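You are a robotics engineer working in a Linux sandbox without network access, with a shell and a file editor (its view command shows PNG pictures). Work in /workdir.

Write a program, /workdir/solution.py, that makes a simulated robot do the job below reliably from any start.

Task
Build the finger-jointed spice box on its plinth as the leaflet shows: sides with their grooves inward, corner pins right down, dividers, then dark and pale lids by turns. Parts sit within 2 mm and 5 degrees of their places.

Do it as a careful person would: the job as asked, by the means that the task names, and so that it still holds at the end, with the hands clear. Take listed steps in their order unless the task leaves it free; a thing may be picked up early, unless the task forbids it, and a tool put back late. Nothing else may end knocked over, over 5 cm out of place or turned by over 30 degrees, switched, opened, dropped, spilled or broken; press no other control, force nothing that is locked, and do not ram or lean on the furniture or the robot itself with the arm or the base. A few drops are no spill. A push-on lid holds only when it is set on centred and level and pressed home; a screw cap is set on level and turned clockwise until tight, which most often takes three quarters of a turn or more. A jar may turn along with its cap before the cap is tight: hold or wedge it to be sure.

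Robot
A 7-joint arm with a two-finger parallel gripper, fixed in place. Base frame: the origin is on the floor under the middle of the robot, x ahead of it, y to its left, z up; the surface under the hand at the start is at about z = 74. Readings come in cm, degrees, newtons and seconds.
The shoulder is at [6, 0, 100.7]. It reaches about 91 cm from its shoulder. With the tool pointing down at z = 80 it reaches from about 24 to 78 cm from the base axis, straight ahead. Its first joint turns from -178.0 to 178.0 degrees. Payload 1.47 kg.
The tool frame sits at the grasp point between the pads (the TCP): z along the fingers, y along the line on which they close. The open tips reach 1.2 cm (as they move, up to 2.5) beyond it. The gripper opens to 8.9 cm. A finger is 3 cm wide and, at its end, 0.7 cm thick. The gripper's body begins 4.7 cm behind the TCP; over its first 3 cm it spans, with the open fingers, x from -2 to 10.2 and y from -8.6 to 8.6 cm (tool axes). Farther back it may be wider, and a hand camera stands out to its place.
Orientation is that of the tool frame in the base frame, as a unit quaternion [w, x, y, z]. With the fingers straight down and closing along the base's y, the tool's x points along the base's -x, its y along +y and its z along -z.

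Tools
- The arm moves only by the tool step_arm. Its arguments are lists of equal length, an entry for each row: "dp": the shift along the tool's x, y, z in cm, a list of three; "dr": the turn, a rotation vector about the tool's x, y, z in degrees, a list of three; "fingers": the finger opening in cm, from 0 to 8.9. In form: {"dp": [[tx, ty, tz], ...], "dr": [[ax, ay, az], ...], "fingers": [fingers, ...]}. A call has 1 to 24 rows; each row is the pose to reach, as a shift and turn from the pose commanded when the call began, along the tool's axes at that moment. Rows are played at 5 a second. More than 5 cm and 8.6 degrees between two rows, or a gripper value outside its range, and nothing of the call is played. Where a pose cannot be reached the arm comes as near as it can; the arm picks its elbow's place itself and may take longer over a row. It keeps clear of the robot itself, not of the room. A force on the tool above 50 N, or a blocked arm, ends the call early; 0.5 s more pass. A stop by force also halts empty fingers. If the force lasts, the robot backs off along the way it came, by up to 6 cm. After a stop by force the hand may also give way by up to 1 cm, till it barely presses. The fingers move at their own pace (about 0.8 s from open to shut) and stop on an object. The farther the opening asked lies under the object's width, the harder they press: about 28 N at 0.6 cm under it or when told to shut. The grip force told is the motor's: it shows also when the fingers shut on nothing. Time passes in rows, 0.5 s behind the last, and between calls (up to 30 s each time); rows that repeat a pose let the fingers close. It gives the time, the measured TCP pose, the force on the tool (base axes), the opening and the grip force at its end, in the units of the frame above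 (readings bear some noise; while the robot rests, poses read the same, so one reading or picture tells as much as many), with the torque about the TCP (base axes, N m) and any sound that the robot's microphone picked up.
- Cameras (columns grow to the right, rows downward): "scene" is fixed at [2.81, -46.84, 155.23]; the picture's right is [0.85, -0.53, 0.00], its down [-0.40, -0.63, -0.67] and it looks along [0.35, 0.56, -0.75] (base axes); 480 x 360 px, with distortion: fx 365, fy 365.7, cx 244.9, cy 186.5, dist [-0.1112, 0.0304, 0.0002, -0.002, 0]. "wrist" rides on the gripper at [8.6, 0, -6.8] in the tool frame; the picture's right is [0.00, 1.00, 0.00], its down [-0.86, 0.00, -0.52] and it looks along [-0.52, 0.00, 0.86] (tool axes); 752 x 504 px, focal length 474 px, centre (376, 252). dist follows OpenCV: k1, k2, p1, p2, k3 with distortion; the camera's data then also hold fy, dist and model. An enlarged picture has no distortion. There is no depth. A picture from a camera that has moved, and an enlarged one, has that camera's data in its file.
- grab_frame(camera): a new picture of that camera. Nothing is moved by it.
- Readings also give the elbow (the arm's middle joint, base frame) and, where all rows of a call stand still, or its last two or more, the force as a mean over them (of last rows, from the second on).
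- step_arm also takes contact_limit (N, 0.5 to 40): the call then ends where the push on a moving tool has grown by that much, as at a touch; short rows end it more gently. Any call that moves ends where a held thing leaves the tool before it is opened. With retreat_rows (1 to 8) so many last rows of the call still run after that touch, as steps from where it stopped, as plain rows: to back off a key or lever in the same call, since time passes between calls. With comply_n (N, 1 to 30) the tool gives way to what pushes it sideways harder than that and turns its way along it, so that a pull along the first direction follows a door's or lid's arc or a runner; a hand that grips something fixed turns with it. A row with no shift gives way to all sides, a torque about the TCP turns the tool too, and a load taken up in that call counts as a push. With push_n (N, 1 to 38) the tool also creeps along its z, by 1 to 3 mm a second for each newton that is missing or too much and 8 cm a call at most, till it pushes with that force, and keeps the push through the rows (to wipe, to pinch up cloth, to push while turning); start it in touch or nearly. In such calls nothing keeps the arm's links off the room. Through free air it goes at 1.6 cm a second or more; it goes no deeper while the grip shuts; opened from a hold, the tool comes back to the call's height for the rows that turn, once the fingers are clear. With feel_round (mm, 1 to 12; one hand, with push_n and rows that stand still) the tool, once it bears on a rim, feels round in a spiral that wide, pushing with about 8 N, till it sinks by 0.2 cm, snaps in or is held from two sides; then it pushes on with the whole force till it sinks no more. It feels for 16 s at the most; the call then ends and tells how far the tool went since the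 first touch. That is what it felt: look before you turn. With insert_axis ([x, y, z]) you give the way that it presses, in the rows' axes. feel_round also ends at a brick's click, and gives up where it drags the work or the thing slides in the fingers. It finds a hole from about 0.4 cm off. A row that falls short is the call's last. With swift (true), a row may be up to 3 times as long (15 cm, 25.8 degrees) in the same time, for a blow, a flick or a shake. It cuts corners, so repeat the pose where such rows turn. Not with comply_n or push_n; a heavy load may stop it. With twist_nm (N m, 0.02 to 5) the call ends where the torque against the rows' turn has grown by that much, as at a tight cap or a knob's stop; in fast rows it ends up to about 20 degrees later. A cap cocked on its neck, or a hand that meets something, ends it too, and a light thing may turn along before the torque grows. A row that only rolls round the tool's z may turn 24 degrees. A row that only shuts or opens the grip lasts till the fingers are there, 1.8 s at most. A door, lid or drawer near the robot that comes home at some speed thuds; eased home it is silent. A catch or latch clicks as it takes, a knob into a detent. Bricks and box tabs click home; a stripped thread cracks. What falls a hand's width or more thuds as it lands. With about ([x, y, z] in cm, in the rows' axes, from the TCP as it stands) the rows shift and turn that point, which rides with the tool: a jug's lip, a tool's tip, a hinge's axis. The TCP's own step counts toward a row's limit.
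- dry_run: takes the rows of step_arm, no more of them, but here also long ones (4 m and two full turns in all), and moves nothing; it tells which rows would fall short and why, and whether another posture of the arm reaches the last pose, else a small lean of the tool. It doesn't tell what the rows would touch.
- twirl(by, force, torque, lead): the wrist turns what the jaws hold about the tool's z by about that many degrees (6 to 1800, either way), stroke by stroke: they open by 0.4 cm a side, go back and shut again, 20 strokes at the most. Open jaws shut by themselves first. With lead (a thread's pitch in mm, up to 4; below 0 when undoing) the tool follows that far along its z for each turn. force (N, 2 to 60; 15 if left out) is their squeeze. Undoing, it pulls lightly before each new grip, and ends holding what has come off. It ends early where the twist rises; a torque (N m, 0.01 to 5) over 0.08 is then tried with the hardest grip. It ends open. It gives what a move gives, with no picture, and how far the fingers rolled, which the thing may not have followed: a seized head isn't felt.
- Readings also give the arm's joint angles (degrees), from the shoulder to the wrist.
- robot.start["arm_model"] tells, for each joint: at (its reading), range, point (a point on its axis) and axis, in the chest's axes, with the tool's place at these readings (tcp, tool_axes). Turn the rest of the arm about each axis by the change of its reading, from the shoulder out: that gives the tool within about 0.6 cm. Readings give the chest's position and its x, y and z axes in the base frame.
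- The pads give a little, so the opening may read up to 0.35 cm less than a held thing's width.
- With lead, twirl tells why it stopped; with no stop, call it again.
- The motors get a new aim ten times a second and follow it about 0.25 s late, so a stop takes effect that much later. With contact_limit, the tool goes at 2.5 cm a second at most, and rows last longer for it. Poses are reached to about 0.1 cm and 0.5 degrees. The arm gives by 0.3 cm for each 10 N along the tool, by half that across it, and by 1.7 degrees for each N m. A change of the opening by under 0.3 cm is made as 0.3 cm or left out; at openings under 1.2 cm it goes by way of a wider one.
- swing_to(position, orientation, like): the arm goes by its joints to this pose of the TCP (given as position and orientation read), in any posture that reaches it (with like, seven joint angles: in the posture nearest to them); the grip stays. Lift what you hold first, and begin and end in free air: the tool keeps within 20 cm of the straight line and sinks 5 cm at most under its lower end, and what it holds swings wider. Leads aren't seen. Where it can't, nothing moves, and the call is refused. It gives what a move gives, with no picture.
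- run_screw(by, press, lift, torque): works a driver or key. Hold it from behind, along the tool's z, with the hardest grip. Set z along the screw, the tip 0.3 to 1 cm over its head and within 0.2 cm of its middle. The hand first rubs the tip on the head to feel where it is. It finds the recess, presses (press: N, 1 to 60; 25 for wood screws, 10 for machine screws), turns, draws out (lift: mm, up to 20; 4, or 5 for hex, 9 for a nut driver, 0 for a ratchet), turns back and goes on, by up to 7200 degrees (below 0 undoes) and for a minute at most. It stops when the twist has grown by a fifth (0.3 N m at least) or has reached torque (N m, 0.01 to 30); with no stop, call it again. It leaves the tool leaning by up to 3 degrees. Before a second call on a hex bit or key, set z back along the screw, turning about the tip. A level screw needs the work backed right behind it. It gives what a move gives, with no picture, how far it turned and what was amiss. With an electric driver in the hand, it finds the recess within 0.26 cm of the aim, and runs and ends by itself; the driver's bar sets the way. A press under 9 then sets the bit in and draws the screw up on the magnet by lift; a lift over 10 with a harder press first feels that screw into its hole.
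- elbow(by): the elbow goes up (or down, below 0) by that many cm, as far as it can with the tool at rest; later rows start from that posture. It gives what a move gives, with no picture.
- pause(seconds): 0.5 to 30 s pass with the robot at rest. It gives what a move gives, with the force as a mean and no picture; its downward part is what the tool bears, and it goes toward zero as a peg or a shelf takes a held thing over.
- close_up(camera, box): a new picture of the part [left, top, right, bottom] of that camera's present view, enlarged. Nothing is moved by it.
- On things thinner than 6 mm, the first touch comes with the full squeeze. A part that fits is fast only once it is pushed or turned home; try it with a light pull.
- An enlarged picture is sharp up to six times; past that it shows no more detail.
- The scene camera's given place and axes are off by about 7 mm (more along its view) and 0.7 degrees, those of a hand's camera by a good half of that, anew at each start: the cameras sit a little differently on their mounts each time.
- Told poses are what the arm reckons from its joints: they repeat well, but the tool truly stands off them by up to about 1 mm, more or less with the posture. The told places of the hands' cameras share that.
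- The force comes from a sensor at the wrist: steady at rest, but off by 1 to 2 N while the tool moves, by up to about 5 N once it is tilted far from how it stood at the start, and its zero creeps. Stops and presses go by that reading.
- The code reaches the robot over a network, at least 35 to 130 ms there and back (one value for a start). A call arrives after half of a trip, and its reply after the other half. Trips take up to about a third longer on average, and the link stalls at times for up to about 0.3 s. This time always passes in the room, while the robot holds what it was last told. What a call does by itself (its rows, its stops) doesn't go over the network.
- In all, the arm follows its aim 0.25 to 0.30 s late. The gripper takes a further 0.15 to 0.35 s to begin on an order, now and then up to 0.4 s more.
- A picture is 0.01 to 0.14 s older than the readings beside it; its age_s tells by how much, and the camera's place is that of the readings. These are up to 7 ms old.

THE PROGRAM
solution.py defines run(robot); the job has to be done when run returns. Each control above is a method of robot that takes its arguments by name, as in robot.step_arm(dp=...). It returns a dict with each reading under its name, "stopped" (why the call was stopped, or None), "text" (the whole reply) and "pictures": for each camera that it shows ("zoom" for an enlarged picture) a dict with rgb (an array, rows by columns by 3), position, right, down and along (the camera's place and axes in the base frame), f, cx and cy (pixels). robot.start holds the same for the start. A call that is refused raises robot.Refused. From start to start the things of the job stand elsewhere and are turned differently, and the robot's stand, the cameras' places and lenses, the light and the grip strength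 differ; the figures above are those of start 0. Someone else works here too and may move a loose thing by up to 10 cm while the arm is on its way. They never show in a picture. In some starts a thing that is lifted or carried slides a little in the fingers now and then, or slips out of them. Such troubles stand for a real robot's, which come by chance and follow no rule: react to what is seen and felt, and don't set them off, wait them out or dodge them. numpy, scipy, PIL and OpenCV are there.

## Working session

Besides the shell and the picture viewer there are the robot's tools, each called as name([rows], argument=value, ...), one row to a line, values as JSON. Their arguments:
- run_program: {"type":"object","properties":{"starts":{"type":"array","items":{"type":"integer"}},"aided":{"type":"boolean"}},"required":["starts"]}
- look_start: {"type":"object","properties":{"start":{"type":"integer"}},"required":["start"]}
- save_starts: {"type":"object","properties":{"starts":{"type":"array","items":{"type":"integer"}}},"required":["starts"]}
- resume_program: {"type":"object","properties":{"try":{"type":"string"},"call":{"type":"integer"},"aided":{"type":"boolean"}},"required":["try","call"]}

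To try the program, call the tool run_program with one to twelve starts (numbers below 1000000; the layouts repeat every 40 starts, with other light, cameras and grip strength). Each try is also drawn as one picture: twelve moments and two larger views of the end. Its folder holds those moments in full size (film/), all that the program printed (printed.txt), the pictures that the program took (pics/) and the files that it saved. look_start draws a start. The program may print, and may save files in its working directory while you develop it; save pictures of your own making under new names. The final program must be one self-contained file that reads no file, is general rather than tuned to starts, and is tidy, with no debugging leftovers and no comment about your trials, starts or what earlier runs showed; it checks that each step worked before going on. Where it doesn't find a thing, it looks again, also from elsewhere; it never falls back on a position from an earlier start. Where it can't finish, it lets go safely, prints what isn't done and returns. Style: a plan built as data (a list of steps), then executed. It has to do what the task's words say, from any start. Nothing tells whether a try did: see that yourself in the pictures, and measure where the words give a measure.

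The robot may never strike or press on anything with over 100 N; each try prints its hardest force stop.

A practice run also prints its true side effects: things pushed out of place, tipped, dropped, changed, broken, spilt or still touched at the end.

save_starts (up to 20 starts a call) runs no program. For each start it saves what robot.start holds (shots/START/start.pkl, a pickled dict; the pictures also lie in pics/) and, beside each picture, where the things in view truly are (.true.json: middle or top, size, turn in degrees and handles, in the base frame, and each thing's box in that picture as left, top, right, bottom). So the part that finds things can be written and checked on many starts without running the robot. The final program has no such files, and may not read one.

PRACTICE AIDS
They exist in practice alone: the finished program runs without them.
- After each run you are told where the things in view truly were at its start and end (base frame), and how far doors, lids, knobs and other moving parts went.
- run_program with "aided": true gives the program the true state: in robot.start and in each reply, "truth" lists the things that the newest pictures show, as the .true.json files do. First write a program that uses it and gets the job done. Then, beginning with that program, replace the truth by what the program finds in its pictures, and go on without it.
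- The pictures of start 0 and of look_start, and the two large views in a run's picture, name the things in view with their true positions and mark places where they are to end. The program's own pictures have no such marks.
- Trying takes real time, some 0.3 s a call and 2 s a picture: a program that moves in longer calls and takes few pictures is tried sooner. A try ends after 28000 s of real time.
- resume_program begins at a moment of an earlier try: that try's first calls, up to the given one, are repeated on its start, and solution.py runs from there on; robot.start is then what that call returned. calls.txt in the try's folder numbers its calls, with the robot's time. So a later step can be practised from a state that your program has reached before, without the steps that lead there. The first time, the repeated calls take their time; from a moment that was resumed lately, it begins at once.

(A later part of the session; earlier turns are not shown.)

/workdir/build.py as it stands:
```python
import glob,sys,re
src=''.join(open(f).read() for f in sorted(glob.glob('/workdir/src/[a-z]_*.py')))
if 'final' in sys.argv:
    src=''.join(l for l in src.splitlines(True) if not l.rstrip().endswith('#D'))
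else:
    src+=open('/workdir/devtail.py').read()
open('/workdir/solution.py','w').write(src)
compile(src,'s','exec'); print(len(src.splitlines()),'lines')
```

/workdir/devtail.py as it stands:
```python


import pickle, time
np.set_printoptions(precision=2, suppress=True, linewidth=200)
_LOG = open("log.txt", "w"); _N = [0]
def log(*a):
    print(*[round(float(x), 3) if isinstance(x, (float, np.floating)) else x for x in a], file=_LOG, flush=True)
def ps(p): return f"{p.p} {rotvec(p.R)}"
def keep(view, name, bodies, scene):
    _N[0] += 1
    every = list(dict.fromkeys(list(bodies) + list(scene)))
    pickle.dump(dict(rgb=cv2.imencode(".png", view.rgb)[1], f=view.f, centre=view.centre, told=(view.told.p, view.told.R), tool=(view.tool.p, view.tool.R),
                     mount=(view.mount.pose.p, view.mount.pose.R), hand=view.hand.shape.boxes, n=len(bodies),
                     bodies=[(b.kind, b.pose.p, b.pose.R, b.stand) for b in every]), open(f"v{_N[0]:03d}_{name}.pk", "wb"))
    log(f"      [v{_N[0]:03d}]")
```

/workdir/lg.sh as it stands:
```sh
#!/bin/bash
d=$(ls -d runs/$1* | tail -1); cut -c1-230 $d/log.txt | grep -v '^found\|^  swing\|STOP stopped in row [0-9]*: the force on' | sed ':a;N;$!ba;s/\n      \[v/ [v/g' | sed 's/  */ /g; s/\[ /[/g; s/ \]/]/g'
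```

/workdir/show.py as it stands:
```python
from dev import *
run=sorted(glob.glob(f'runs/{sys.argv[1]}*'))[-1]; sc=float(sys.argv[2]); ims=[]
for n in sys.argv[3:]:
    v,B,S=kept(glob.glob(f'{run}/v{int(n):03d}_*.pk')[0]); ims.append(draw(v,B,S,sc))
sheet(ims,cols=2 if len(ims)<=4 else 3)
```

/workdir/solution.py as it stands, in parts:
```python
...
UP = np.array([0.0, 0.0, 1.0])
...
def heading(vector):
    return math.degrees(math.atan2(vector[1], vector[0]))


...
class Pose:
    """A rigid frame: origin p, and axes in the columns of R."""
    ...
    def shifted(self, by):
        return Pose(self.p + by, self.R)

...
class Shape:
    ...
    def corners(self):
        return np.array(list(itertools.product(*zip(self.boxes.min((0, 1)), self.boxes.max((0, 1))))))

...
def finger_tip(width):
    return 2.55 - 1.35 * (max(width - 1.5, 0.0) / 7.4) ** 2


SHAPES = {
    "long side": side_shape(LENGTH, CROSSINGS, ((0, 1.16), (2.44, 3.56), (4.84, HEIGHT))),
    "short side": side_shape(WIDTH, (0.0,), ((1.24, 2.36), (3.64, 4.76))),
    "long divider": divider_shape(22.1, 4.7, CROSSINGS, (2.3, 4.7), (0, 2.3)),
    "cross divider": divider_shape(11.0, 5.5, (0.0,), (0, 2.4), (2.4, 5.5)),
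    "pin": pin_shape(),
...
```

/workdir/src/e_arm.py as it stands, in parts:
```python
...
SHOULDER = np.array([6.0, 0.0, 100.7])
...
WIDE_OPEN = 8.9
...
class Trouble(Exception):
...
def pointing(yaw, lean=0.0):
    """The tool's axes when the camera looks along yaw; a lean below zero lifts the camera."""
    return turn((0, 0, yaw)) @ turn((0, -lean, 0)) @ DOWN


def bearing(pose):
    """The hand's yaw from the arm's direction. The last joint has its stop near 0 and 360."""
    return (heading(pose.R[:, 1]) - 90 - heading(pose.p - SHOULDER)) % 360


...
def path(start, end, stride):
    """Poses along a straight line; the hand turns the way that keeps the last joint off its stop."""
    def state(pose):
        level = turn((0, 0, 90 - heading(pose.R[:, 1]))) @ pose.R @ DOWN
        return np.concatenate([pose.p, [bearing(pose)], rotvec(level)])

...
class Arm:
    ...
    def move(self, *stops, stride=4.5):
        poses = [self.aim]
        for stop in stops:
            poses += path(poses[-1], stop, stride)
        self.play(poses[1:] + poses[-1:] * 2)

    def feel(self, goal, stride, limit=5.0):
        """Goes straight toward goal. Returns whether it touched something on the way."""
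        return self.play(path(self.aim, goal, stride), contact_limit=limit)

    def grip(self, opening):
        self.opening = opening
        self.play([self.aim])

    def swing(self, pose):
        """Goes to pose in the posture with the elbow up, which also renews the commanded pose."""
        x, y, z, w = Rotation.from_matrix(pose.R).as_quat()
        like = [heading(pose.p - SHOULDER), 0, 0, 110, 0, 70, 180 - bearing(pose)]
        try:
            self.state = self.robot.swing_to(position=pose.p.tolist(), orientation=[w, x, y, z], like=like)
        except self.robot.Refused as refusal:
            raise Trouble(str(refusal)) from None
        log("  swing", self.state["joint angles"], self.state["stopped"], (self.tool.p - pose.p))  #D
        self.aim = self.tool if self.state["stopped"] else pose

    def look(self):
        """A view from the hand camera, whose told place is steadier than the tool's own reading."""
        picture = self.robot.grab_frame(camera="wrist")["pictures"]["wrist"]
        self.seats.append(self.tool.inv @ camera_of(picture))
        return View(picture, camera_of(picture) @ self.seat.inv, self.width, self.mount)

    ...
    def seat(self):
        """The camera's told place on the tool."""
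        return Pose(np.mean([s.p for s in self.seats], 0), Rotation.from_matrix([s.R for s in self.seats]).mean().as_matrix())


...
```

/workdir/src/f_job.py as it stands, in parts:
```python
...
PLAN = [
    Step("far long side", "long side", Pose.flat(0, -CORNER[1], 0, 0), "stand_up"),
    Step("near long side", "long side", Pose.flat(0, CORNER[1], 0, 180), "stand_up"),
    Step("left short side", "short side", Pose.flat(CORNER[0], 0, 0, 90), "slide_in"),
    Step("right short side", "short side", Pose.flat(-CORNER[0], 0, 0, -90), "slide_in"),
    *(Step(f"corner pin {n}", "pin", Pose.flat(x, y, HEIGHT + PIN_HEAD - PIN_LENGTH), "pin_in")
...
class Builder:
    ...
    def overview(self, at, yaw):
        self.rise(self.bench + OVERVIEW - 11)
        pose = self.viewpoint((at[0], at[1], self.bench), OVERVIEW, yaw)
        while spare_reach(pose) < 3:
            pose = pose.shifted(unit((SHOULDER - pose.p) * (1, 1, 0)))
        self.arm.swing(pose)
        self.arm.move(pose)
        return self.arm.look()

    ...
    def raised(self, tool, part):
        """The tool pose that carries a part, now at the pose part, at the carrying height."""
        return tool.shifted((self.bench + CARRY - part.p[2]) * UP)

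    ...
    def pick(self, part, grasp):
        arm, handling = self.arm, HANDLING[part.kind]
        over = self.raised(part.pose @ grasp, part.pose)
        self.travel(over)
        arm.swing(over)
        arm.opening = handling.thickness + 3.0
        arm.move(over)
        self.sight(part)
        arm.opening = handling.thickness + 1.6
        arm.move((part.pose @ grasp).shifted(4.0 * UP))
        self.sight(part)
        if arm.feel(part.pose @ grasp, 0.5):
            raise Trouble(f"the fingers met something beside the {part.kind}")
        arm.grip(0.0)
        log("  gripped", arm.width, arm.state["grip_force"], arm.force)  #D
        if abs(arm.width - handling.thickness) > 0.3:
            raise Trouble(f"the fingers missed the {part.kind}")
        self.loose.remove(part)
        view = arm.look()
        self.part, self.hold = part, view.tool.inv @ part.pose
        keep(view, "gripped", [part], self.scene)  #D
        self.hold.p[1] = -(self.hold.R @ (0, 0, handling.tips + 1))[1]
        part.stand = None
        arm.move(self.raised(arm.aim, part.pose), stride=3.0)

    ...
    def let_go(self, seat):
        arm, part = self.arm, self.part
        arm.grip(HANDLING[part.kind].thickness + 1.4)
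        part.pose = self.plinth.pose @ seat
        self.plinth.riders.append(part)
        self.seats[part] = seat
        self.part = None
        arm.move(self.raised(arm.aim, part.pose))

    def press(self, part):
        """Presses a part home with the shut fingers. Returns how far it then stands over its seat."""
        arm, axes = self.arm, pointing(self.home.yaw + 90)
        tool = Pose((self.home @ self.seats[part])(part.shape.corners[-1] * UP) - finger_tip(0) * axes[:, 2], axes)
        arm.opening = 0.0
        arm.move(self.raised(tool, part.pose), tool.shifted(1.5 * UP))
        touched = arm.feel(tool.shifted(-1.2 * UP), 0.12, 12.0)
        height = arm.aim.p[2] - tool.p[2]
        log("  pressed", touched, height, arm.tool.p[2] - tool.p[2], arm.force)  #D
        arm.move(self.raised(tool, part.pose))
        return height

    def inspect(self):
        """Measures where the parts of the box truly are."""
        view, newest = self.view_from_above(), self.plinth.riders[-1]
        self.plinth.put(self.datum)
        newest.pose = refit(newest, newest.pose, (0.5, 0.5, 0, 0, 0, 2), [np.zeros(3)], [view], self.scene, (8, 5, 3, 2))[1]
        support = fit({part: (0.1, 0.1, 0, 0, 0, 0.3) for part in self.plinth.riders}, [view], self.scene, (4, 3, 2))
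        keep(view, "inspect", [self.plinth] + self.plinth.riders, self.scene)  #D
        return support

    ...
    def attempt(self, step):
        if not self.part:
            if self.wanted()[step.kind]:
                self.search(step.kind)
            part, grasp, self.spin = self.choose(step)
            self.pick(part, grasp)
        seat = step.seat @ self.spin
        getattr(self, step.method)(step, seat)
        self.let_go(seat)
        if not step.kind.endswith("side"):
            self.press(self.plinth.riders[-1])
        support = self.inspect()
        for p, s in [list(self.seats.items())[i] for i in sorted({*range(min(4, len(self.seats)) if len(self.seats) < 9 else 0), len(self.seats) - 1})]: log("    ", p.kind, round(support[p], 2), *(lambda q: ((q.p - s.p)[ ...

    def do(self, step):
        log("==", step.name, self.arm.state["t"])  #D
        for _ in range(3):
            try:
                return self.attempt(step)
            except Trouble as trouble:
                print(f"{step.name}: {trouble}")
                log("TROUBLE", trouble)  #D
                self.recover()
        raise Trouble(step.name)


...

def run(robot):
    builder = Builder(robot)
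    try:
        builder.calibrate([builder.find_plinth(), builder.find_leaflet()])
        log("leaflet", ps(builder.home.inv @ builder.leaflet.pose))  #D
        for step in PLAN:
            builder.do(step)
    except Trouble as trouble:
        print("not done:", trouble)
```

run_program(starts=[1])

```text
start 1: the program crashed; ended at 486 s after 271 calls; force stops 0; side effects: none; picture: runs/014_start1/film.png
truly, at the start (base frame, cm): long finger-jointed side middle [42.5, 51.5, 77.4], turned 84.0 degrees; short finger-jointed side middle [31.2, 52.6, 77.4], turned 84.0 degrees; long finger-jointed side middle [48.2, 50.9, 77.4], turned 84.0 degrees; short finger-jointed side middle [36.9, 52.0, 77.4], turned 84.0 degrees; long divider middle [53.7, 50.4, 76.7], turned -96.0 degrees; cross divider middle [29.1, -4.9, 77.1], turned -91.0 degrees; cross divider middle [33.9, -4.9, 77.1], turned -91.0 degrees; cross divider middle [38.7, -5.0, 77.1], turned -91.0 degrees; brass corner pin middle [34.4, -16.5, 78.8], turned -91.0 degrees; brass corner pin middle [39.2, -16.6, 78.8], turned -91.0 degrees; brass corner pin middle [34.3, -21.3, 78.8], turned -91.0 degrees; brass corner pin middle [39.1, -21.4, 78.8], turned -91.0 degrees; walnut bay lid middle [68.6, 1.0, 75.6], turned -105.0 degrees; pine bay lid middle [52.5, -5.7, 75.6], turned -93.0 degrees; walnut bay lid middle [49.1, -26.1, 75.6], turned 138.0 degrees; pine bay lid middle [70.7, -17.0, 75.6], turned -118.0 degrees
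truly, at the end (base frame, cm): long finger-jointed side middle [52.7, 20.3, 79.3], turned 90.0 degrees; short finger-jointed side middle [46.8, 31.7, 79.3], turned -180.0 degrees; long finger-jointed side middle [40.9, 20.3, 79.3], turned -90.0 degrees; short finger-jointed side middle [46.8, 8.8, 79.3], turned 0.0 degrees; long divider middle [46.8, 20.2, 79.1], turned -90.0 degrees; cross divider middle [29.1, -4.9, 77.1], turned -91.0 degrees; cross divider middle [33.9, -4.9, 77.1], turned -91.0 degrees; cross divider middle [38.7, -5.0, 77.1], turned -91.0 degrees; brass corner pin middle [40.9, 31.8, 79.6], turned -31.0 degrees; brass corner pin middle [40.9, 8.8, 79.6], turned -60.0 degrees; brass corner pin middle [52.7, 31.7, 79.6], turned -32.0 degrees; walnut bay lid middle [68.6, 1.0, 75.6], turned -105.0 degrees; pine bay lid middle [52.5, -5.7, 75.6], turned -93.0 degrees; walnut bay lid middle [49.1, -26.1, 75.6], turned 138.0 degrees; pine bay lid middle [70.7, -17.0, 75.6], turned -118.0 degrees; small slotted board middle [33.9, -4.9, 74.9], turned -91.0 degrees
cross divider 1: it found no way there; nothing moved
Traceback (most recent call last):
  File "solution.py", line 1133, in do
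    return self.attempt(step)
           ~~~~~~~~~~~~^^^^^^
  File "solution.py", line 1120, in attempt
    self.pick(part, grasp)
    ~~~~~~~~~^^^^^^^^^^^^^
  File "solution.py", line 966, in pick
    arm.swing(over)
    ~~~~~~~~~^^^^^^
  File "solution.py", line 692, in swing
    raise Trouble(str(refusal)) from None
<run_path>.Trouble: it found no way there; nothing moved

During handling of the above exception, another exception occurred:

Traceback (most recent call last):
  File "solution.py", line 1150, in run
    builder.do(step)
    ~~~~~~~~~~^^^^^^
  File "solution.py", line 1137, in do
    self.recover()
    ~~~~~~~~~~~~^^
  File "solution.py", line 1112, in recover
    arm.grip(max(arm.opening, arm.width + 1.0))
    ~~~~~~~~^^^^^^^^^^^^^^^^^^^^^^^^^^^^^^^^^^^
  File "solution.py", line 683, in grip
    self.play([self.aim])
    ~~~~~~~~~^^^^^^^^^^^^
  File "solution.py", line 656, in play
    self.state = self.robot.step_arm(dp=np.array(shifts).tolist(), dr=np.array(turns).tolist(),
                 ~~~~~~~~~~~~~~~~~~~^^^^^^^^^^^^^^^^^^^^^^^^^^^^^^^^^^^^^^^^^^^^^^^^^^^^^^^^^^^
Refused: 9.87 is not a number from 0 to 8.9
```

```bash
cd /workdir && ./lg.sh 014 | sed -n '/corner pin 1/,$p' | grep -v 'sight\|guesses\|gripped' | head -150
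```

```text
== corner pin 1 212.6
choice 0.1 [34.37 -16.44 74.59] [0. 0. 9.75] [173.87 -46.59 0.] bearings 180 168
 lined up [-0.01 0.06 0.] [-0.01 0.06 0.]
 hold 0.88 [-0.06 -0.01 -0.01] [0.11 0.24 0.] box [-0.04 -0.05 0.01] [0. -0. 0.03] [v030]
 hold 0.9 [0.02 -0. -0.01] [-0.07 -0.12 0.] box [-0.03 -0.09 -0.] [-0. 0. -0.02] [v031]
 lowered (0, 0, 0) True 0.06 [-0.6 -0.4 0.7] [-0.01, -0.04, 0.01] aim-tool [-0.13 -0.04 -0.02]
 pressed True -0.041 -0.029 [-0.2 -0.1 0.6] [v032]
 long side 0.97 [0.01 -0.13] -0.343
 long side 1.0 [0.01 0.06] -0.331
 short side 1.0 [0.04 -0.1] -0.144
 short side 0.98 [0.01 -0.] -0.154
 pin 0.85 [0.06 -0.08] 0.003
== corner pin 2 273.0
choice 0.0 [39.08 -21.3 74.58] [0. 0. 9.75] [173.87 -46.59 0.] bearings 183 176
 lined up [0.11 -0.17 0.] [0.11 -0.16 0.]
 hold 0.63 [0.03 -0.03 -0.] [-0.11 -0.19 0.] box [-0.03 0.01 0.] [-0. -0. 0.03] [v036]
 hold 0.68 [-0.02 0.02 -0.05] [0.16 0.31 -0.] box [0.01 0.02 0.01] [-0. -0. 0.03] [v037]
 lowered (0, 0, 0) True 0.01 [0.2 0.6 0.9] [0.02, -0.06, 0.0] aim-tool [-0.07 0.02 -0.03]
 pressed True -0.028 -0.019 [-0.1 0.3 0.4] [v038]
 long side 0.96 [0.01 -0.01] 0.015
 long side 0.93 [0.01 0.09] -0.325
 short side 0.99 [0.02 -0.01] -0.036
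 short side 0.99 [0. 0.03] -0.158
 pin 0.96 [0.02 -0.05] 0.023
== corner pin 3 326.5
choice 0.1 [39.2 -16.52 74.59] [0. 0. 9.75] [173.87 -46.59 0.] bearings 176 166
 lined up [-0.13 0.08 0.] [-0.13 0.09 0.]
 hold 0.9 [-0.03 0.05 -0.02] [0.21 0.32 0.] box [0. -0.06 0.02] [-0. -0. 0.] [v042]
 hold 0.92 [-0. 0. -0.] [-0.02 -0.04 0.] box [0.01 -0.07 0.02] [-0. -0. 0.01] [v043]
 lowered (0, 0, 0) True 0.03 [-0.1 0.2 0.6] [-0.03, -0.03, 0.0] aim-tool [-0.1 -0.02 -0.02]
 pressed True -0.04 -0.019 [-0.1 -0.2 0.8] [v044]
 long side 0.96 [0. -0.06] 0.156
 long side 0.98 [0.03 0.08] 0.183
 short side 0.99 [0.03 0.02] -0.028
 short side 0.98 [-0.01 -0.05] 0.007
 pin 0.8 [-0.02 -0.01] -0.008
== corner pin 4 376.8
choice 0.1 [34.32 -21.21 74.58] [0. 0. 9.75] [173.87 -46.59 0.] bearings 187 169
 lined up [0.08 -0.05 0.] [0.08 -0.05 0.]
 hold 0.85 [-0.01 0.01 -0.03] [0.1 0.2 -0.] box [0.04 -0.02 0.03] [-0. -0. 0.04] [v048]
 hold 0.87 [0.1 -0.06 0.01] [-0.33 -0.55 0.] box [0.03 -0.02 0.02] [-0. 0. 0.03] [v049]
 lowered (0, 0, 0) True 0.04 [-0.4 -0.1 0.7] [-0.05, -0.07, 0.0] aim-tool [-0.13 -0.01 -0.02]
 pressed True -0.024 -0.009 [-0.2 -0.1 0.5] [v050]
 long side 0.97 [0.03 0.01] 0.038
 long side 0.98 [0.02 0.08] 0.19
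 short side 0.99 [0.03 0.02] 0.064
 short side 0.99 [0.01 0.03] -0.004
 pin 0.93 [0.04 0.05] 0.008
== long divider 429.4
choice 5.0 [53.67 50.43 74.37] [-2.75 0. 4.95] [180. -0. 0.] bearings 219 247
 lined up [0.03 0.02 0.] [0.01 0.03 -0.]
 hold 0.85 [0.03 0. 0.01] [0. -0.12 -0.03] box [-0.01 -0.03 -0.03] [0. 0. -0.02] [v054]
 hold 0.85 [0.01 0. 0.01] [0. -0.08 0.02] box [0.02 -0.02 0.] [-0. 0. -0.03] [v055]
 lowered (0, 0, 0) True 0.12 [-0.4 -0.1 0.6] [0.06, -0.03, 0.01] aim-tool [-0.04 -0.06 -0.02]
 pressed True -0.036 -0.009 [-0.1 0.7 1.] [v056]
 long divider 0.49 [-0.01 0.02] -0.092
== cross divider 1 480.9
choice 1.8 [29.17 -4.8 74.41] [-2.7 0. 5.75] [0. 180. 0.] bearings 107 155
TROUBLE it found no way there; nothing moved
```

```bash
cd /workdir && grep swing runs/014_start1/log.txt | cut -c1-120 | tail -22; tail -8 runs/014_start1/calls.txt | cut -c1-400; ls -l --time-style=full-iso runs/014_start1/v001* runs/014_start1/v056* runs/013_start1/v001* runs/013_start1/v035* runs/014_start1/film.png solution.py; ls runs/014_start1/pics | tail -5
```

```text
  swing [29.5, -9.8, -2.7, 113.4, -18.3, 50.0, 35.6] None [ 0.02 -0.05 -0.02]
  swing [39.5, -27.5, -4.0, 151.7, -35.0, 34.7, 60.8] None [-0.01  0.04 -0.04]
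  swing [83.4, 28.1, -27.9, 66.0, -14.5, 73.2, 62.2] None [ 0.03  0.02 -0.02]
  swing [53.9, 34.1, 1.0, 76.5, -0.4, 69.4, -29.5] None [-0.01  0.05  0.01]
  swing [39.9, -27.5, -4.3, 151.5, -35.1, 35.0, 61.2] None [ 0.04  0.02 -0.02]
  swing [50.8, 42.0, -0.7, 63.5, 0.5, 74.5, -34.1] None [-0.01 -0.02  0.03]
  swing [48.7, -28.1, -12.3, 151.1, -41.4, 37.5, 65.9] None [-0.06  0.04  0.02]
  swing [64.4, 24.0, 0.0, 92.0, -0.1, 64.2, -19.7] None [-0.01  0.04  0.07]
  swing [39.8, -27.7, -4.0, 151.8, -35.6, 34.9, 61.8] None [-0.04 -0.   -0.01]
  swing [58.2, 28.3, 1.4, 85.6, -0.6, 66.2, -24.9] None [0.04 0.   0.04]
  swing [39.8, -27.6, -4.2, 151.6, -35.4, 35.0, 61.3] None [0.   0.01 0.04]
  swing [-18.6, -51.1, -0.2, 143.6, 11.0, 58.5, -22.1] None [ 0.03 -0.03  0.03]
  swing [-29.9, -27.7, -0.1, 143.9, -0.1, 63.8, -0.2] None [ 0.02  0.01 -0.02]
  swing [39.7, -27.5, -4.0, 151.6, -35.5, 35.0, 61.6] None [ 0.    0.02 -0.03]
  swing [-31.8, -14.0, -0.7, 132.5, -0.4, 61.6, -2.4] None [ 0.04  0.03 -0.03]
  swing [39.7, -27.5, -4.0, 151.6, -35.4, 34.9, 61.3] None [ 0.    0.04 -0.01]
  swing [-25.6, -18.7, -0.7, 136.6, -0.3, 62.0, 3.9] None [0.01 0.06 0.  ]
  swing [39.8, -27.6, -4.1, 151.5, -34.9, 35.2, 60.7] None [-0.01  0.02  0.05]
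  swing [-35.8, -22.3, -1.0, 139.9, -0.4, 62.3, -6.5] None [-0.05 -0.   -0.05]
  swing [39.6, -27.7, -4.2, 151.8, -35.0, 34.6, 61.1] None [ 0. -0. -0.]
  swing [44.7, 45.3, 0.9, 59.8, -0.7, 74.9, -38.9] None [-0.01  0.02  0.03]
  swing [39.3, -27.6, -3.7, 151.7, -35.2, 34.8, 61.3] None [-0.01 -0.02 -0.03]
262 470.6 s step_arm
263 475.0 s step_arm
264 476.7 s step_arm
265 478.5 s step_arm
266 479.6 s swing_to
267 480.9 s step_arm
268 480.9 s grab_frame
269 486.2 s step_arm
-rw-r--r-- 1 agent agent  590590 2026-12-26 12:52:16.913424149 +0000 runs/013_start1/v001_sight.pk
-rw-r--r-- 1 agent agent  574016 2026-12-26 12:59:14.422485012 +0000 runs/013_start1/v035_hold.pk
-rw-r--r-- 1 agent agent 1539230 1970-01-01 00:00:00.000000000 +0000 runs/014_start1/film.png
-rw-r--r-- 1 agent agent  590347 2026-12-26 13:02:30.023738226 +0000 runs/014_start1/v001_sight.pk
-rw-r--r-- 1 agent agent  469662 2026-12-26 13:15:31.069041959 +0000 runs/014_start1/v056_inspect.pk
-rw-r--r-- 1 agent agent   56141 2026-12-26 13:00:47.367185836 +0000 solution.py
293_wrist.png
296_wrist.json
296_wrist.png
310_wrist.json
310_wrist.png
```

```bash
cd /workdir && python3 show.py 014 1.0 54 55 56 50
```

```text
(no output)
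```

View /workdir/pics/a.png

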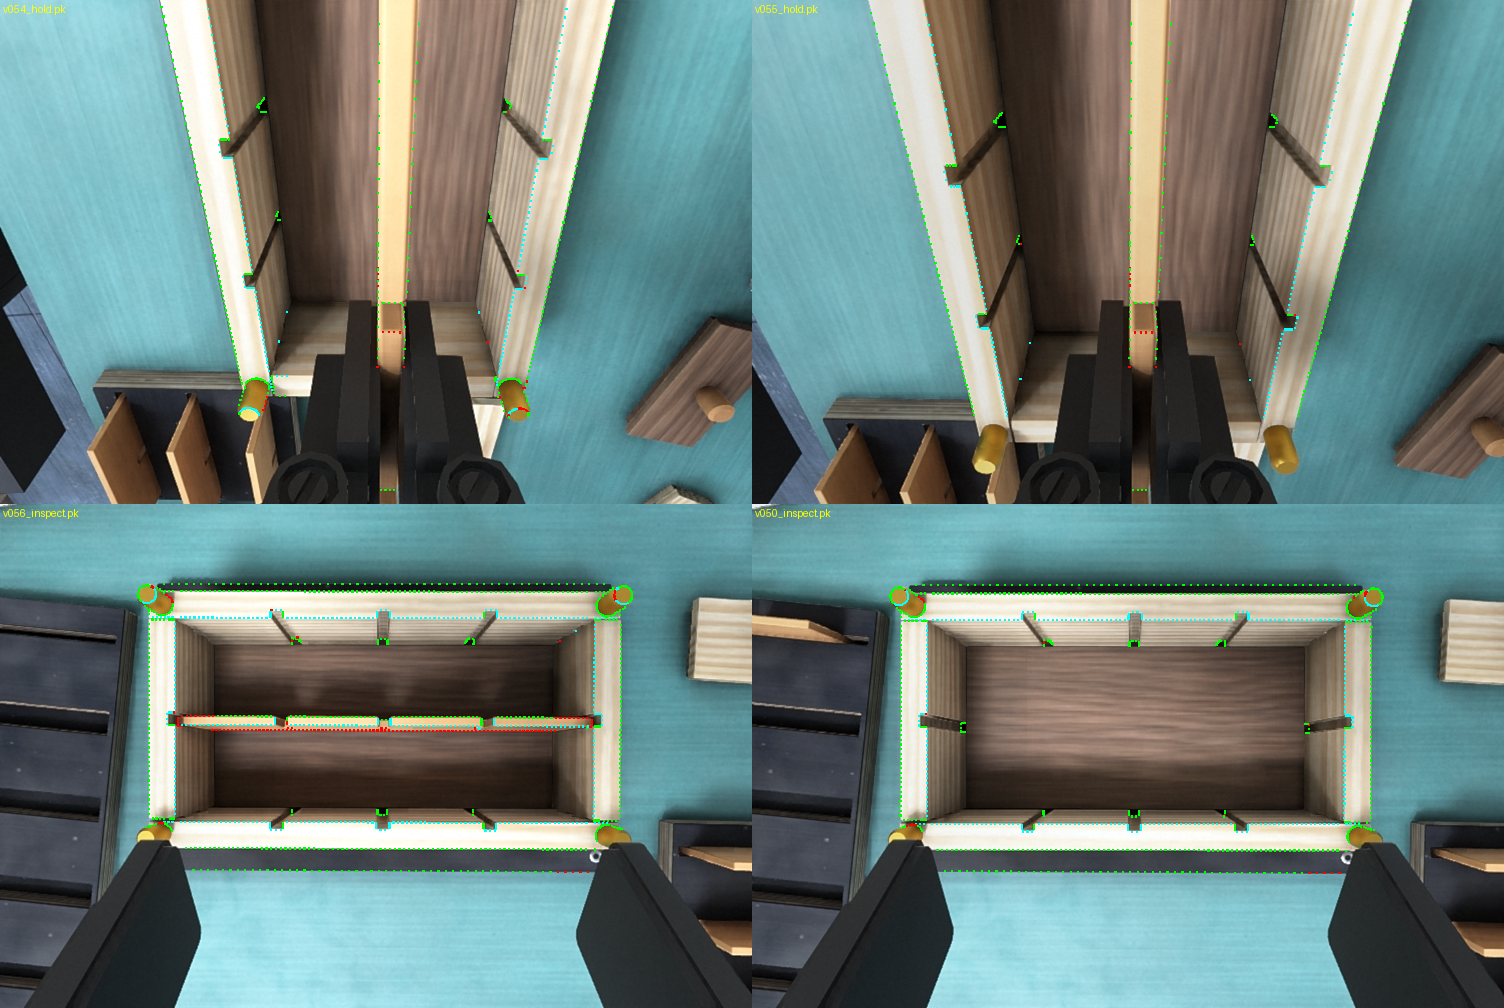

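```bash
cd /workdir && ls -l --time-style=full-iso runs/008_start*/mid.pkl runs/008_start*/right.pkl | awk '{print $7,$9}'; python3 - <<'E'
import re,glob,os
L=[l.split() for l in open('runs/014_start1/calls.txt') if l[0].isdigit()]
from collections import Counter
c=Counter();n=Counter();t0=0
for l in L:
    t=float(l[1]); c[l[3]]+=t-t0; n[l[3]]+=1; t0=t
print(c,n)
F=sorted(glob.glob('runs/014_start1/v0*.pk'))
print([(os.path.basename(f)[1:8],round(os.path.getmtime(f)-os.path.getmtime(g))) for g,f in zip(F,F[1:])])
E
sed -n 1,3p runs/014_start1/calls.txt; sed -n 150,182p runs/014_start1/calls.txt; ls runs/014_start1/pics | wc -l
```

```text
11:45:17.639861519 runs/008_start11/mid.pkl
11:45:21.554684087 runs/008_start11/right.pkl
11:45:21.300184648 runs/008_start15/mid.pkl
11:45:25.264016406 runs/008_start15/right.pkl
11:45:40.018683258 runs/008_start16/mid.pkl
11:45:43.454683104 runs/008_start16/right.pkl
11:45:23.762683988 runs/008_start2/mid.pkl
11:45:27.802683806 runs/008_start2/right.pkl
11:45:16.408484526 runs/008_start23/mid.pkl
11:45:20.466684136 runs/008_start23/right.pkl
11:45:40.291494438 runs/008_start30/mid.pkl
11:45:43.598683097 runs/008_start30/right.pkl
Counter({'step_arm': 445.9999999999999, 'swing_to': 36.40000000000014, 'grab_frame': 3.7999999999999248}) Counter({'step_arm': 179, 'grab_frame': 67, 'swing_to': 23})
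[('002_sig', 3), ('003_gri', 6), ('004_hol', 11), ('005_hol', 7), ('006_ins', 20), ('007_sig', 8), ('008_sig', 3), ('009_gri', 6), ('010_hol', 20), ('011_hol', 7), ('012_ins', 22), ('013_sig', 8), ('014_sig', 3), ('015_gri', 6), ('016_hol', 16), ('017_hol', 9), ('018_hol', 14), ('019_ins', 35), ('020_sig', 8), ('021_sig', 2), ('022_gri', 6), ('023_hol', 19), ('024_hol', 9), ('025_hol', 14), ('026_ins', 36), ('027_sig', 23), ('028_sig', 3), ('029_gri', 5), ('030_hol', 11), ('031_hol', 7), ('032_ins', 55), ('033_sig', 6), ('034_sig', 2), ('035_gri', 5), ('036_hol', 11), ('037_hol', 6), ('038_ins', 56), ('039_sig', 10), ('040_sig', 3), ('041_gri', 6), ('042_hol', 9), ('043_hol', 6), ('044_ins', 61), ('045_sig', 10), ('046_sig', 3), ('047_gri', 5), ('048_hol', 11), ('049_hol', 7), ('050_ins', 63), ('051_sig', 10), ('052_sig', 3), ('053_gri', 5), ('054_hol', 12), ('055_hol', 8), ('056_ins', 60)]
1 0.1 s grab_frame
2 1.7 s step_arm
3 5.5 s swing_to
150 252.7 s step_arm
151 256.7 s step_arm
152 258.1 s step_arm
153 259.8 s step_arm
154 262.2 s step_arm
155 266.9 s step_arm
156 268.5 s step_arm
157 270.3 s step_arm
158 271.8 s swing_to
159 273.0 s step_arm
160 273.1 s grab_frame
161 277.3 s step_arm
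162 279.3 s swing_to
163 281.3 s step_arm
164 281.4 s grab_frame
165 282.9 s step_arm
166 283.0 s grab_frame
167 285.6 s step_arm
168 287.0 s step_arm
169 287.1 s grab_frame
170 288.9 s step_arm
171 292.8 s step_arm
172 292.8 s grab_frame
173 295.5 s step_arm
174 295.6 s grab_frame
175 298.1 s step_arm
176 300.8 s step_arm
177 305.6 s step_arm
178 309.9 s step_arm
179 311.6 s step_arm
180 313.2 s step_arm
181 315.6 s step_arm
182 320.4 s step_arm
138
```

```bash
cd /workdir && python3 - <<'E'
p='src/e_arm.py'; s=open(p).read()
a=s.index("    def swing(self"); b=s.index("    def look(self")
s=s[:a]+'''    def swing(self, pose):
        """Goes to pose in the posture with the elbow up if it can, which also renews the commanded pose."""
        x, y, z, w = Rotation.from_matrix(pose.R).as_quat()
        like = [heading(pose.p - SHOULDER), 0, 0, 110, 0, 70, 180 - bearing(pose)]
        try:
            self.state = self.robot.swing_to(position=pose.p.tolist(), orientation=[w, x, y, z], like=like)
            self.aim = self.tool if self.state["stopped"] else pose
            log("  swing", self.state["joint angles"], self.state["stopped"], (self.tool.p - pose.p))  #D
        except self.robot.Refused:
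            log("  SWING REFUSED", self.state["joint angles"])  #D
            pass
        self.move(pose)

'''+s[b:]
s=s.replace("        self.opening = opening\n","        self.opening = min(opening, WIDE_OPEN)\n")
open(p,'w').write(s)
p='src/f_job.py'; s=open(p).read()
s=s.replace('''        self.arm.swing(pose)
        self.arm.move(pose)
''','''        self.arm.swing(pose)
''')
s=s.replace('''        arm.swing(over)
        arm.opening = handling.thickness + 3.0
        arm.move(over)
''','''        arm.opening = handling.thickness + 3.0
        arm.swing(over)
''')
s=s.replace('''        self.part = None
        arm.move(self.raised(arm.aim, part.pose))
''','''        self.part = None
        return part
''')
a=s.index("    def press(self"); b=s.index("    def inspect(self")
s=s[:a]+'''    def press(self, part):
        """Presses a part home with the shut fingers. Returns how far it then stands over its seat."""
        arm, axes = self.arm, pointing(heading(self.arm.aim.R[:, 1]) - 90)
        tool = Pose(part.pose(part.shape.corners[-1] * UP) - finger_tip(0) * axes[:, 2], axes)
        arm.move(arm.aim.shifted((tool.p[2] + 1.2 - arm.aim.p[2]) * UP), tool.shifted(1.2 * UP))
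        arm.grip(0.0)
        touched = arm.feel(tool.shifted(-1.2 * UP), 0.2, 12.0)
        log("  pressed", touched, arm.aim.p[2] - tool.p[2], arm.tool.p[2] - tool.p[2], arm.force)  #D
        return arm.aim.p[2] - tool.p[2]

'''+s[b:]
s=s.replace('''        self.let_go(seat)
        if not step.kind.endswith("side"):
            self.press(self.plinth.riders[-1])
''','''        part = self.let_go(seat)
        if not step.kind.endswith("side"):
            self.press(part)
        self.arm.move(self.raised(self.arm.aim, part.pose))
''')
s=s.replace('''        log("==", step.name, self.arm.state["t"])  #D
''','''        log("==", step.name, self.arm.state["t"])  #D
        dump(self, PLAN.index(step))  #D
''')
open(p,'w').write(s)
s=open('devtail.py').read()
s+='''
import sys, types, base64, zlib
def _module():
    m = types.ModuleType(__name__); m.__dict__.update(_G); sys.modules[__name__] = m
_G = globals()
def dump(builder, n):
    _module(); arm = builder.arm; robot, state = arm.robot, arm.state
    arm.robot = arm.state = None
    pickle.dump((n, state["t"], builder), open(f"state_{n:02d}.pk", "wb"))
    arm.robot, arm.state = robot, state
def resumed(robot, blob):
    _module(); n, t, builder = pickle.loads(zlib.decompress(base64.b64decode(blob)))
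    builder.arm.robot, builder.arm.state = robot, robot.start
    for b in builder.scene: b.shape = SHAPES[b.kind]
    log("RESUMED", n, t, robot.start["t"])
    return builder, n
'''
open('devtail.py','w').write(s)
open('build.py','w').write('''import glob,sys,re,base64,zlib
src=''.join(open(f).read() for f in sorted(glob.glob('/workdir/src/[a-z]_*.py')))
if 'final' in sys.argv:
    src=''.join(l for l in src.splitlines(True) if not l.rstrip().endswith('#D'))
else:
    src+=open('/workdir/devtail.py').read()
    if 'resume' in sys.argv:   # build.py resume RUN N
        d=sorted(glob.glob(f'/workdir/runs/{sys.argv[2]}*'))[-1]; n=int(sys.argv[3])
        blob=base64.b64encode(zlib.compress(open(f'{d}/state_{n:02d}.pk','rb').read())).decode()
        src+=f"\\nBLOB={blob!r}\\n"+open('/workdir/resumetail.py').read()
        t=[float(l.split()[-1]) for l in open(d+'/log.txt') if l.startswith('==')]
        first=min(int(f[-5:-3]) for f in glob.glob(d+'/state_*.pk'))
        calls=[l.split() for l in open(d+'/calls.txt') if l[0].isdigit()]
        print(d, 'call', [c for c in calls if float(c[1])<=t[n-first]+.04][-2:])
open('/workdir/solution.py','w').write(src)
compile(src,'s','exec'); print(len(src.splitlines()),'lines')
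''')
open('resumetail.py','w').write('''
def run(robot):
    builder, n = resumed(robot, BLOB)
    try:
        for step in PLAN[n:]:
            builder.do(step)
    except Trouble as trouble:
        print("not done:", trouble)
''')
E
python3 build.py; cat > tdump.py <<'E'
import runpy,os
os.chdir('/tmp'); g=runpy.run_path('/workdir/solution.py')
class R: start={'orientation':[0,0,1,0],'position':[40,0,100],'t':0}
b=g['Builder'](R()); g['dump'](b,0); print(os.path.getsize('state_00.pk'))
E
python3 tdump.py
```

```text
1182 lines
926
```

run_program(starts=[0,1,2,3])

```text
start 0: the program ran to its end; ended at 850 s after 489 calls; force stops 0; side effects: none; picture: runs/015_start0/film.png
truly, at the start (base frame, cm): long finger-jointed side middle [38.8, 53.4, 77.4], turned 95.0 degrees; short finger-jointed side middle [27.4, 52.3, 77.4], turned 95.0 degrees; long finger-jointed side middle [44.4, 53.9, 77.4], turned 95.0 degrees; short finger-jointed side middle [33.1, 52.8, 77.4], turned 95.0 degrees; long divider middle [49.9, 54.4, 76.7], turned -85.0 degrees; cross divider middle [24.6, -4.6, 77.1], turned -93.0 degrees; cross divider middle [29.4, -4.9, 77.1], turned -93.0 degrees; cross divider middle [34.2, -5.1, 77.1], turned -93.0 degrees; brass corner pin middle [27.9, -15.4, 78.8], turned -89.0 degrees; brass corner pin middle [32.7, -15.3, 78.8], turned -89.0 degrees; brass corner pin middle [27.9, -20.2, 78.8], turned -89.0 degrees; brass corner pin middle [32.7, -20.1, 78.8], turned -89.0 degrees; walnut bay lid middle [62.2, -2.6, 75.6], turned -92.0 degrees; pine bay lid middle [48.6, -5.8, 75.6], turned -65.0 degrees; walnut bay lid middle [49.3, -21.8, 75.6], turned -91.0 degrees; pine bay lid middle [72.3, -14.5, 75.6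], turned -82.0 degrees
truly, at the end (base frame, cm): long finger-jointed side middle [47.8, 20.3, 79.3], turned 90.0 degrees; short finger-jointed side middle [41.8, 31.8, 79.3], turned -180.0 degrees; long finger-jointed side middle [35.8, 20.4, 79.3], turned -90.0 degrees; short finger-jointed side middle [41.8, 8.8, 79.3], turned 0.0 degrees; cross divider middle [41.8, 14.9, 79.6], turned 0.0 degrees; cross divider middle [41.8, 20.4, 79.6], turned 0.0 degrees; cross divider middle [41.7, 25.9, 79.5], turned 0.0 degrees; brass corner pin middle [47.7, 31.8, 79.7], turned -33.0 degrees; brass corner pin middle [35.9, 31.8, 79.7], turned 4.0 degrees; brass corner pin middle [47.7, 8.9, 79.7], turned 0.0 degrees; brass corner pin middle [35.9, 8.9, 79.7], turned -29.0 degrees; walnut bay lid middle [41.8, 17.7, 83.3], turned 0.0 degrees; pine bay lid middle [41.7, 23.2, 83.3], turned 0.0 degrees; walnut bay lid middle [41.9, 28.6, 83.3], turned 0.0 degrees; pine bay lid middle [41.8, 12.2, 83.3], turned 0.0 degrees; walnut plinth middle [41.8, 20.3, 75.8], turned -90.0 degrees
cross divider 3: the cross divider has been moved
pale lid on bay 2: stopped in row 7: the held thing left the tool; the commanded pose is now the measured one

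start 1: the program ran to its end; ended at 538 s after 305 calls; force stops 0; side effects: spice spine is still touched; picture: runs/015_start1/film.png
truly, at the start (base frame, cm): long finger-jointed side middle [42.5, 51.5, 77.4], turned 84.0 degrees; short finger-jointed side middle [31.2, 52.6, 77.4], turned 84.0 degrees; long finger-jointed side middle [48.2, 50.9, 77.4], turned 84.0 degrees; short finger-jointed side middle [36.9, 52.0, 77.4], turned 84.0 degrees; long divider middle [53.7, 50.4, 76.7], turned -96.0 degrees; cross divider middle [29.1, -4.9, 77.1], turned -91.0 degrees; cross divider middle [33.9, -4.9, 77.1], turned -91.0 degrees; cross divider middle [38.7, -5.0, 77.1], turned -91.0 degrees; brass corner pin middle [34.4, -16.5, 78.8], turned -91.0 degrees; brass corner pin middle [39.2, -16.6, 78.8], turned -91.0 degrees; brass corner pin middle [34.3, -21.3, 78.8], turned -91.0 degrees; brass corner pin middle [39.1, -21.4, 78.8], turned -91.0 degrees; walnut bay lid middle [68.6, 1.0, 75.6], turned -105.0 degrees; pine bay lid middle [52.5, -5.7, 75.6], turned -93.0 degrees; walnut bay lid middle [49.1, -26.1, 75.6], turned 138.0 degrees; pine bay lid middle [70.7, -17.0, 75.6], turned -118.0 degrees
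truly, at the end (base frame, cm): long finger-jointed side middle [52.7, 20.1, 79.3], turned 90.0 degrees; short finger-jointed side middle [46.8, 31.7, 79.3], turned -180.0 degrees; long finger-jointed side middle [40.9, 20.1, 79.3], turned -90.0 degrees; short finger-jointed side middle [46.8, 8.7, 79.3], turned 0.0 degrees; long divider middle [46.8, 20.0, 94.4], turned -90.0 degrees; cross divider middle [29.1, -4.9, 77.1], turned -91.0 degrees; cross divider middle [33.9, -4.9, 77.1], turned -91.0 degrees; cross divider middle [38.7, -5.0, 77.1], turned -91.0 degrees; brass corner pin middle [40.9, 31.6, 79.6], turned -34.0 degrees; brass corner pin middle [40.9, 8.7, 79.7], turned -56.0 degrees; brass corner pin middle [52.7, 8.7, 79.7], turned -56.0 degrees; brass corner pin middle [52.7, 31.6, 79.6], turned -34.0 degrees; walnut bay lid middle [68.6, 1.0, 75.6], turned -105.0 degrees; pine bay lid middle [52.5, -5.7, 75.6], turned -93.0 degrees; walnut bay lid middle [49.1, -26.1, 75.6], turned 138.0 degrees; pine bay lid middle [70.7, -17.0, 75.6], turned -118.0 degrees
long divider: the long divider does not go in
long divider: the long divider does not go in
long divider: the long divider does not go in
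not done: long divider

start 2: the program ran to its end; ended at 727 s after 399 calls; force stops 0; side effects: spice cross1 is still touched; picture: runs/015_start2/film.png
truly, at the start (base frame, cm): long finger-jointed side middle [2.2, 68.4, 77.4], turned 141.0 degrees; short finger-jointed side middle [-5.0, 59.5, 77.4], turned 141.0 degrees; long finger-jointed side middle [5.8, 72.8, 77.4], turned 141.0 degrees; short finger-jointed side middle [-1.4, 64.0, 77.4], turned 141.0 degrees; long divider middle [9.2, 77.1, 76.7], turned -39.0 degrees; cross divider middle [31.8, 21.4, 77.1], turned -60.0 degrees; cross divider middle [36.0, 23.8, 77.1], turned -60.0 degrees; cross divider middle [40.2, 26.2, 77.1], turned -60.0 degrees; brass corner pin middle [46.9, 15.1, 78.8], turned -51.0 degrees; brass corner pin middle [50.6, 18.1, 78.8], turned -51.0 degrees; brass corner pin middle [49.9, 11.3, 78.8], turned -51.0 degrees; brass corner pin middle [53.6, 14.3, 78.8], turned -51.0 degrees; walnut bay lid middle [52.5, 38.0, 75.6], turned -52.0 degrees; pine bay lid middle [44.7, 34.1, 75.6], turned -38.0 degrees; walnut bay lid middle [58.5, 25.7, 75.6], turned -45.0 degrees; pine bay lid middle [67.0, 36.5, 75.6], turned 144.0 degrees
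truly, at the end (base frame, cm): long finger-jointed side middle [30.0, 51.6, 79.3], turned 135.0 degrees; short finger-jointed side middle [34.0, 39.3, 79.3], turned 45.0 degrees; long finger-jointed side middle [21.6, 43.3, 79.3], turned -45.0 degrees; short finger-jointed side middle [17.8, 55.6, 79.3], turned -135.0 degrees; long divider middle [25.9, 47.4, 79.1], turned -45.0 degrees; cross divider middle [25.8, 47.4, 79.5], turned -135.0 degrees; cross divider middle [21.5, 50.9, 95.4], turned -135.0 degrees; cross divider middle [35.2, 31.1, 78.5], turned -35.0 degrees; brass corner pin middle [21.9, 59.7, 79.6], turned -11.0 degrees; brass corner pin middle [13.6, 51.4, 79.6], turned -11.0 degrees; brass corner pin middle [38.1, 43.5, 79.6], turned -11.0 degrees; brass corner pin middle [29.7, 35.2, 79.6], turned -34.0 degrees; walnut bay lid middle [52.5, 38.0, 75.6], turned -52.0 degrees; pine bay lid middle [44.7, 34.1, 75.6], turned -38.0 degrees; walnut bay lid middle [58.5, 25.7, 75.6], turned -45.0 degrees; pine bay lid middle [67.0, 36.5, 75.6], turned 144.0 degrees
near long side: stopped in row 5: the held thing left the tool; the commanded pose is now the measured one
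cross divider 1: stopped in row 6: the held thing left the tool; the commanded pose is now the measured one
cross divider 2: the cross divider does not go in
cross divider 2: the cross divider does not go in
cross divider 2: the cross divider does not go in
not done: cross divider 2

start 3: the program ran to its end; ended at 612 s after 316 calls; force stops 0; side effects: none; picture: runs/015_start3/film.png
truly, at the start (base frame, cm): long finger-jointed side middle [43.0, 47.5, 77.4], turned 89.0 degrees; short finger-jointed side middle [31.6, 47.7, 77.4], turned 89.0 degrees; long finger-jointed side middle [48.7, 47.4, 77.4], turned 89.0 degrees; short finger-jointed side middle [37.3, 47.6, 77.4], turned 89.0 degrees; long divider middle [54.2, 47.3, 76.7], turned -91.0 degrees; cross divider middle [26.0, -6.8, 77.1], turned -106.0 degrees; cross divider middle [30.6, -8.1, 77.1], turned -106.0 degrees; cross divider middle [35.2, -9.4, 77.1], turned -106.0 degrees; brass corner pin middle [28.3, -28.6, 78.8], turned -77.0 degrees; walnut bay lid middle [60.8, -14.7, 75.6], turned -6.0 degrees; pine bay lid middle [48.1, -10.4, 75.6], turned -114.0 degrees; walnut bay lid middle [47.5, -28.2, 75.6], turned 89.0 degrees; pine bay lid middle [65.9, -29.7, 75.6], turned -114.0 degrees; walnut plinth middle [41.8, 15.3, 75.8], turned -90.0 degrees; small slotted board middle [30.6, -8.1, 74.9], turned -106.0 degrees; leaflet middle [71.3, 13.7, 87.3], turned -97.0 degrees
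truly, at the end (base frame, cm): long finger-jointed side middle [47.7, 15.3, 79.3], turned 90.0 degrees; short finger-jointed side middle [41.8, 26.7, 79.3], turned 180.0 degrees; long finger-jointed side middle [35.9, 15.3, 79.3], turned -90.0 degrees; short finger-jointed side middle [41.8, 3.8, 79.3], turned 0.0 degrees; long divider middle [52.0, 47.4, 76.0], turned -90.0 degrees; cross divider middle [26.0, -6.8, 77.1], turned -106.0 degrees; cross divider middle [30.6, -8.1, 77.1], turned -106.0 degrees; cross divider middle [35.2, -9.4, 77.1], turned -106.0 degrees; brass corner pin middle [47.7, 26.7, 79.6], turned -17.0 degrees; brass corner pin middle [35.9, 26.7, 79.6], turned 14.0 degrees; walnut bay lid middle [60.8, -14.7, 75.6], turned -6.0 degrees; pine bay lid middle [48.1, -10.4, 75.6], turned -114.0 degrees; walnut bay lid middle [47.5, -28.2, 75.6], turned 89.0 degrees; pine bay lid middle [65.9, -29.7, 75.6], turned -114.0 degrees; slotted board middle [42.8, 47.5, 74.9], turned -91.0 degrees
long divider: stopped in row 5: the held thing left the tool; the commanded pose is now the measured one
long divider: no long divider is to be seen
long divider: no long divider is to be seen
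not done: long divider
```

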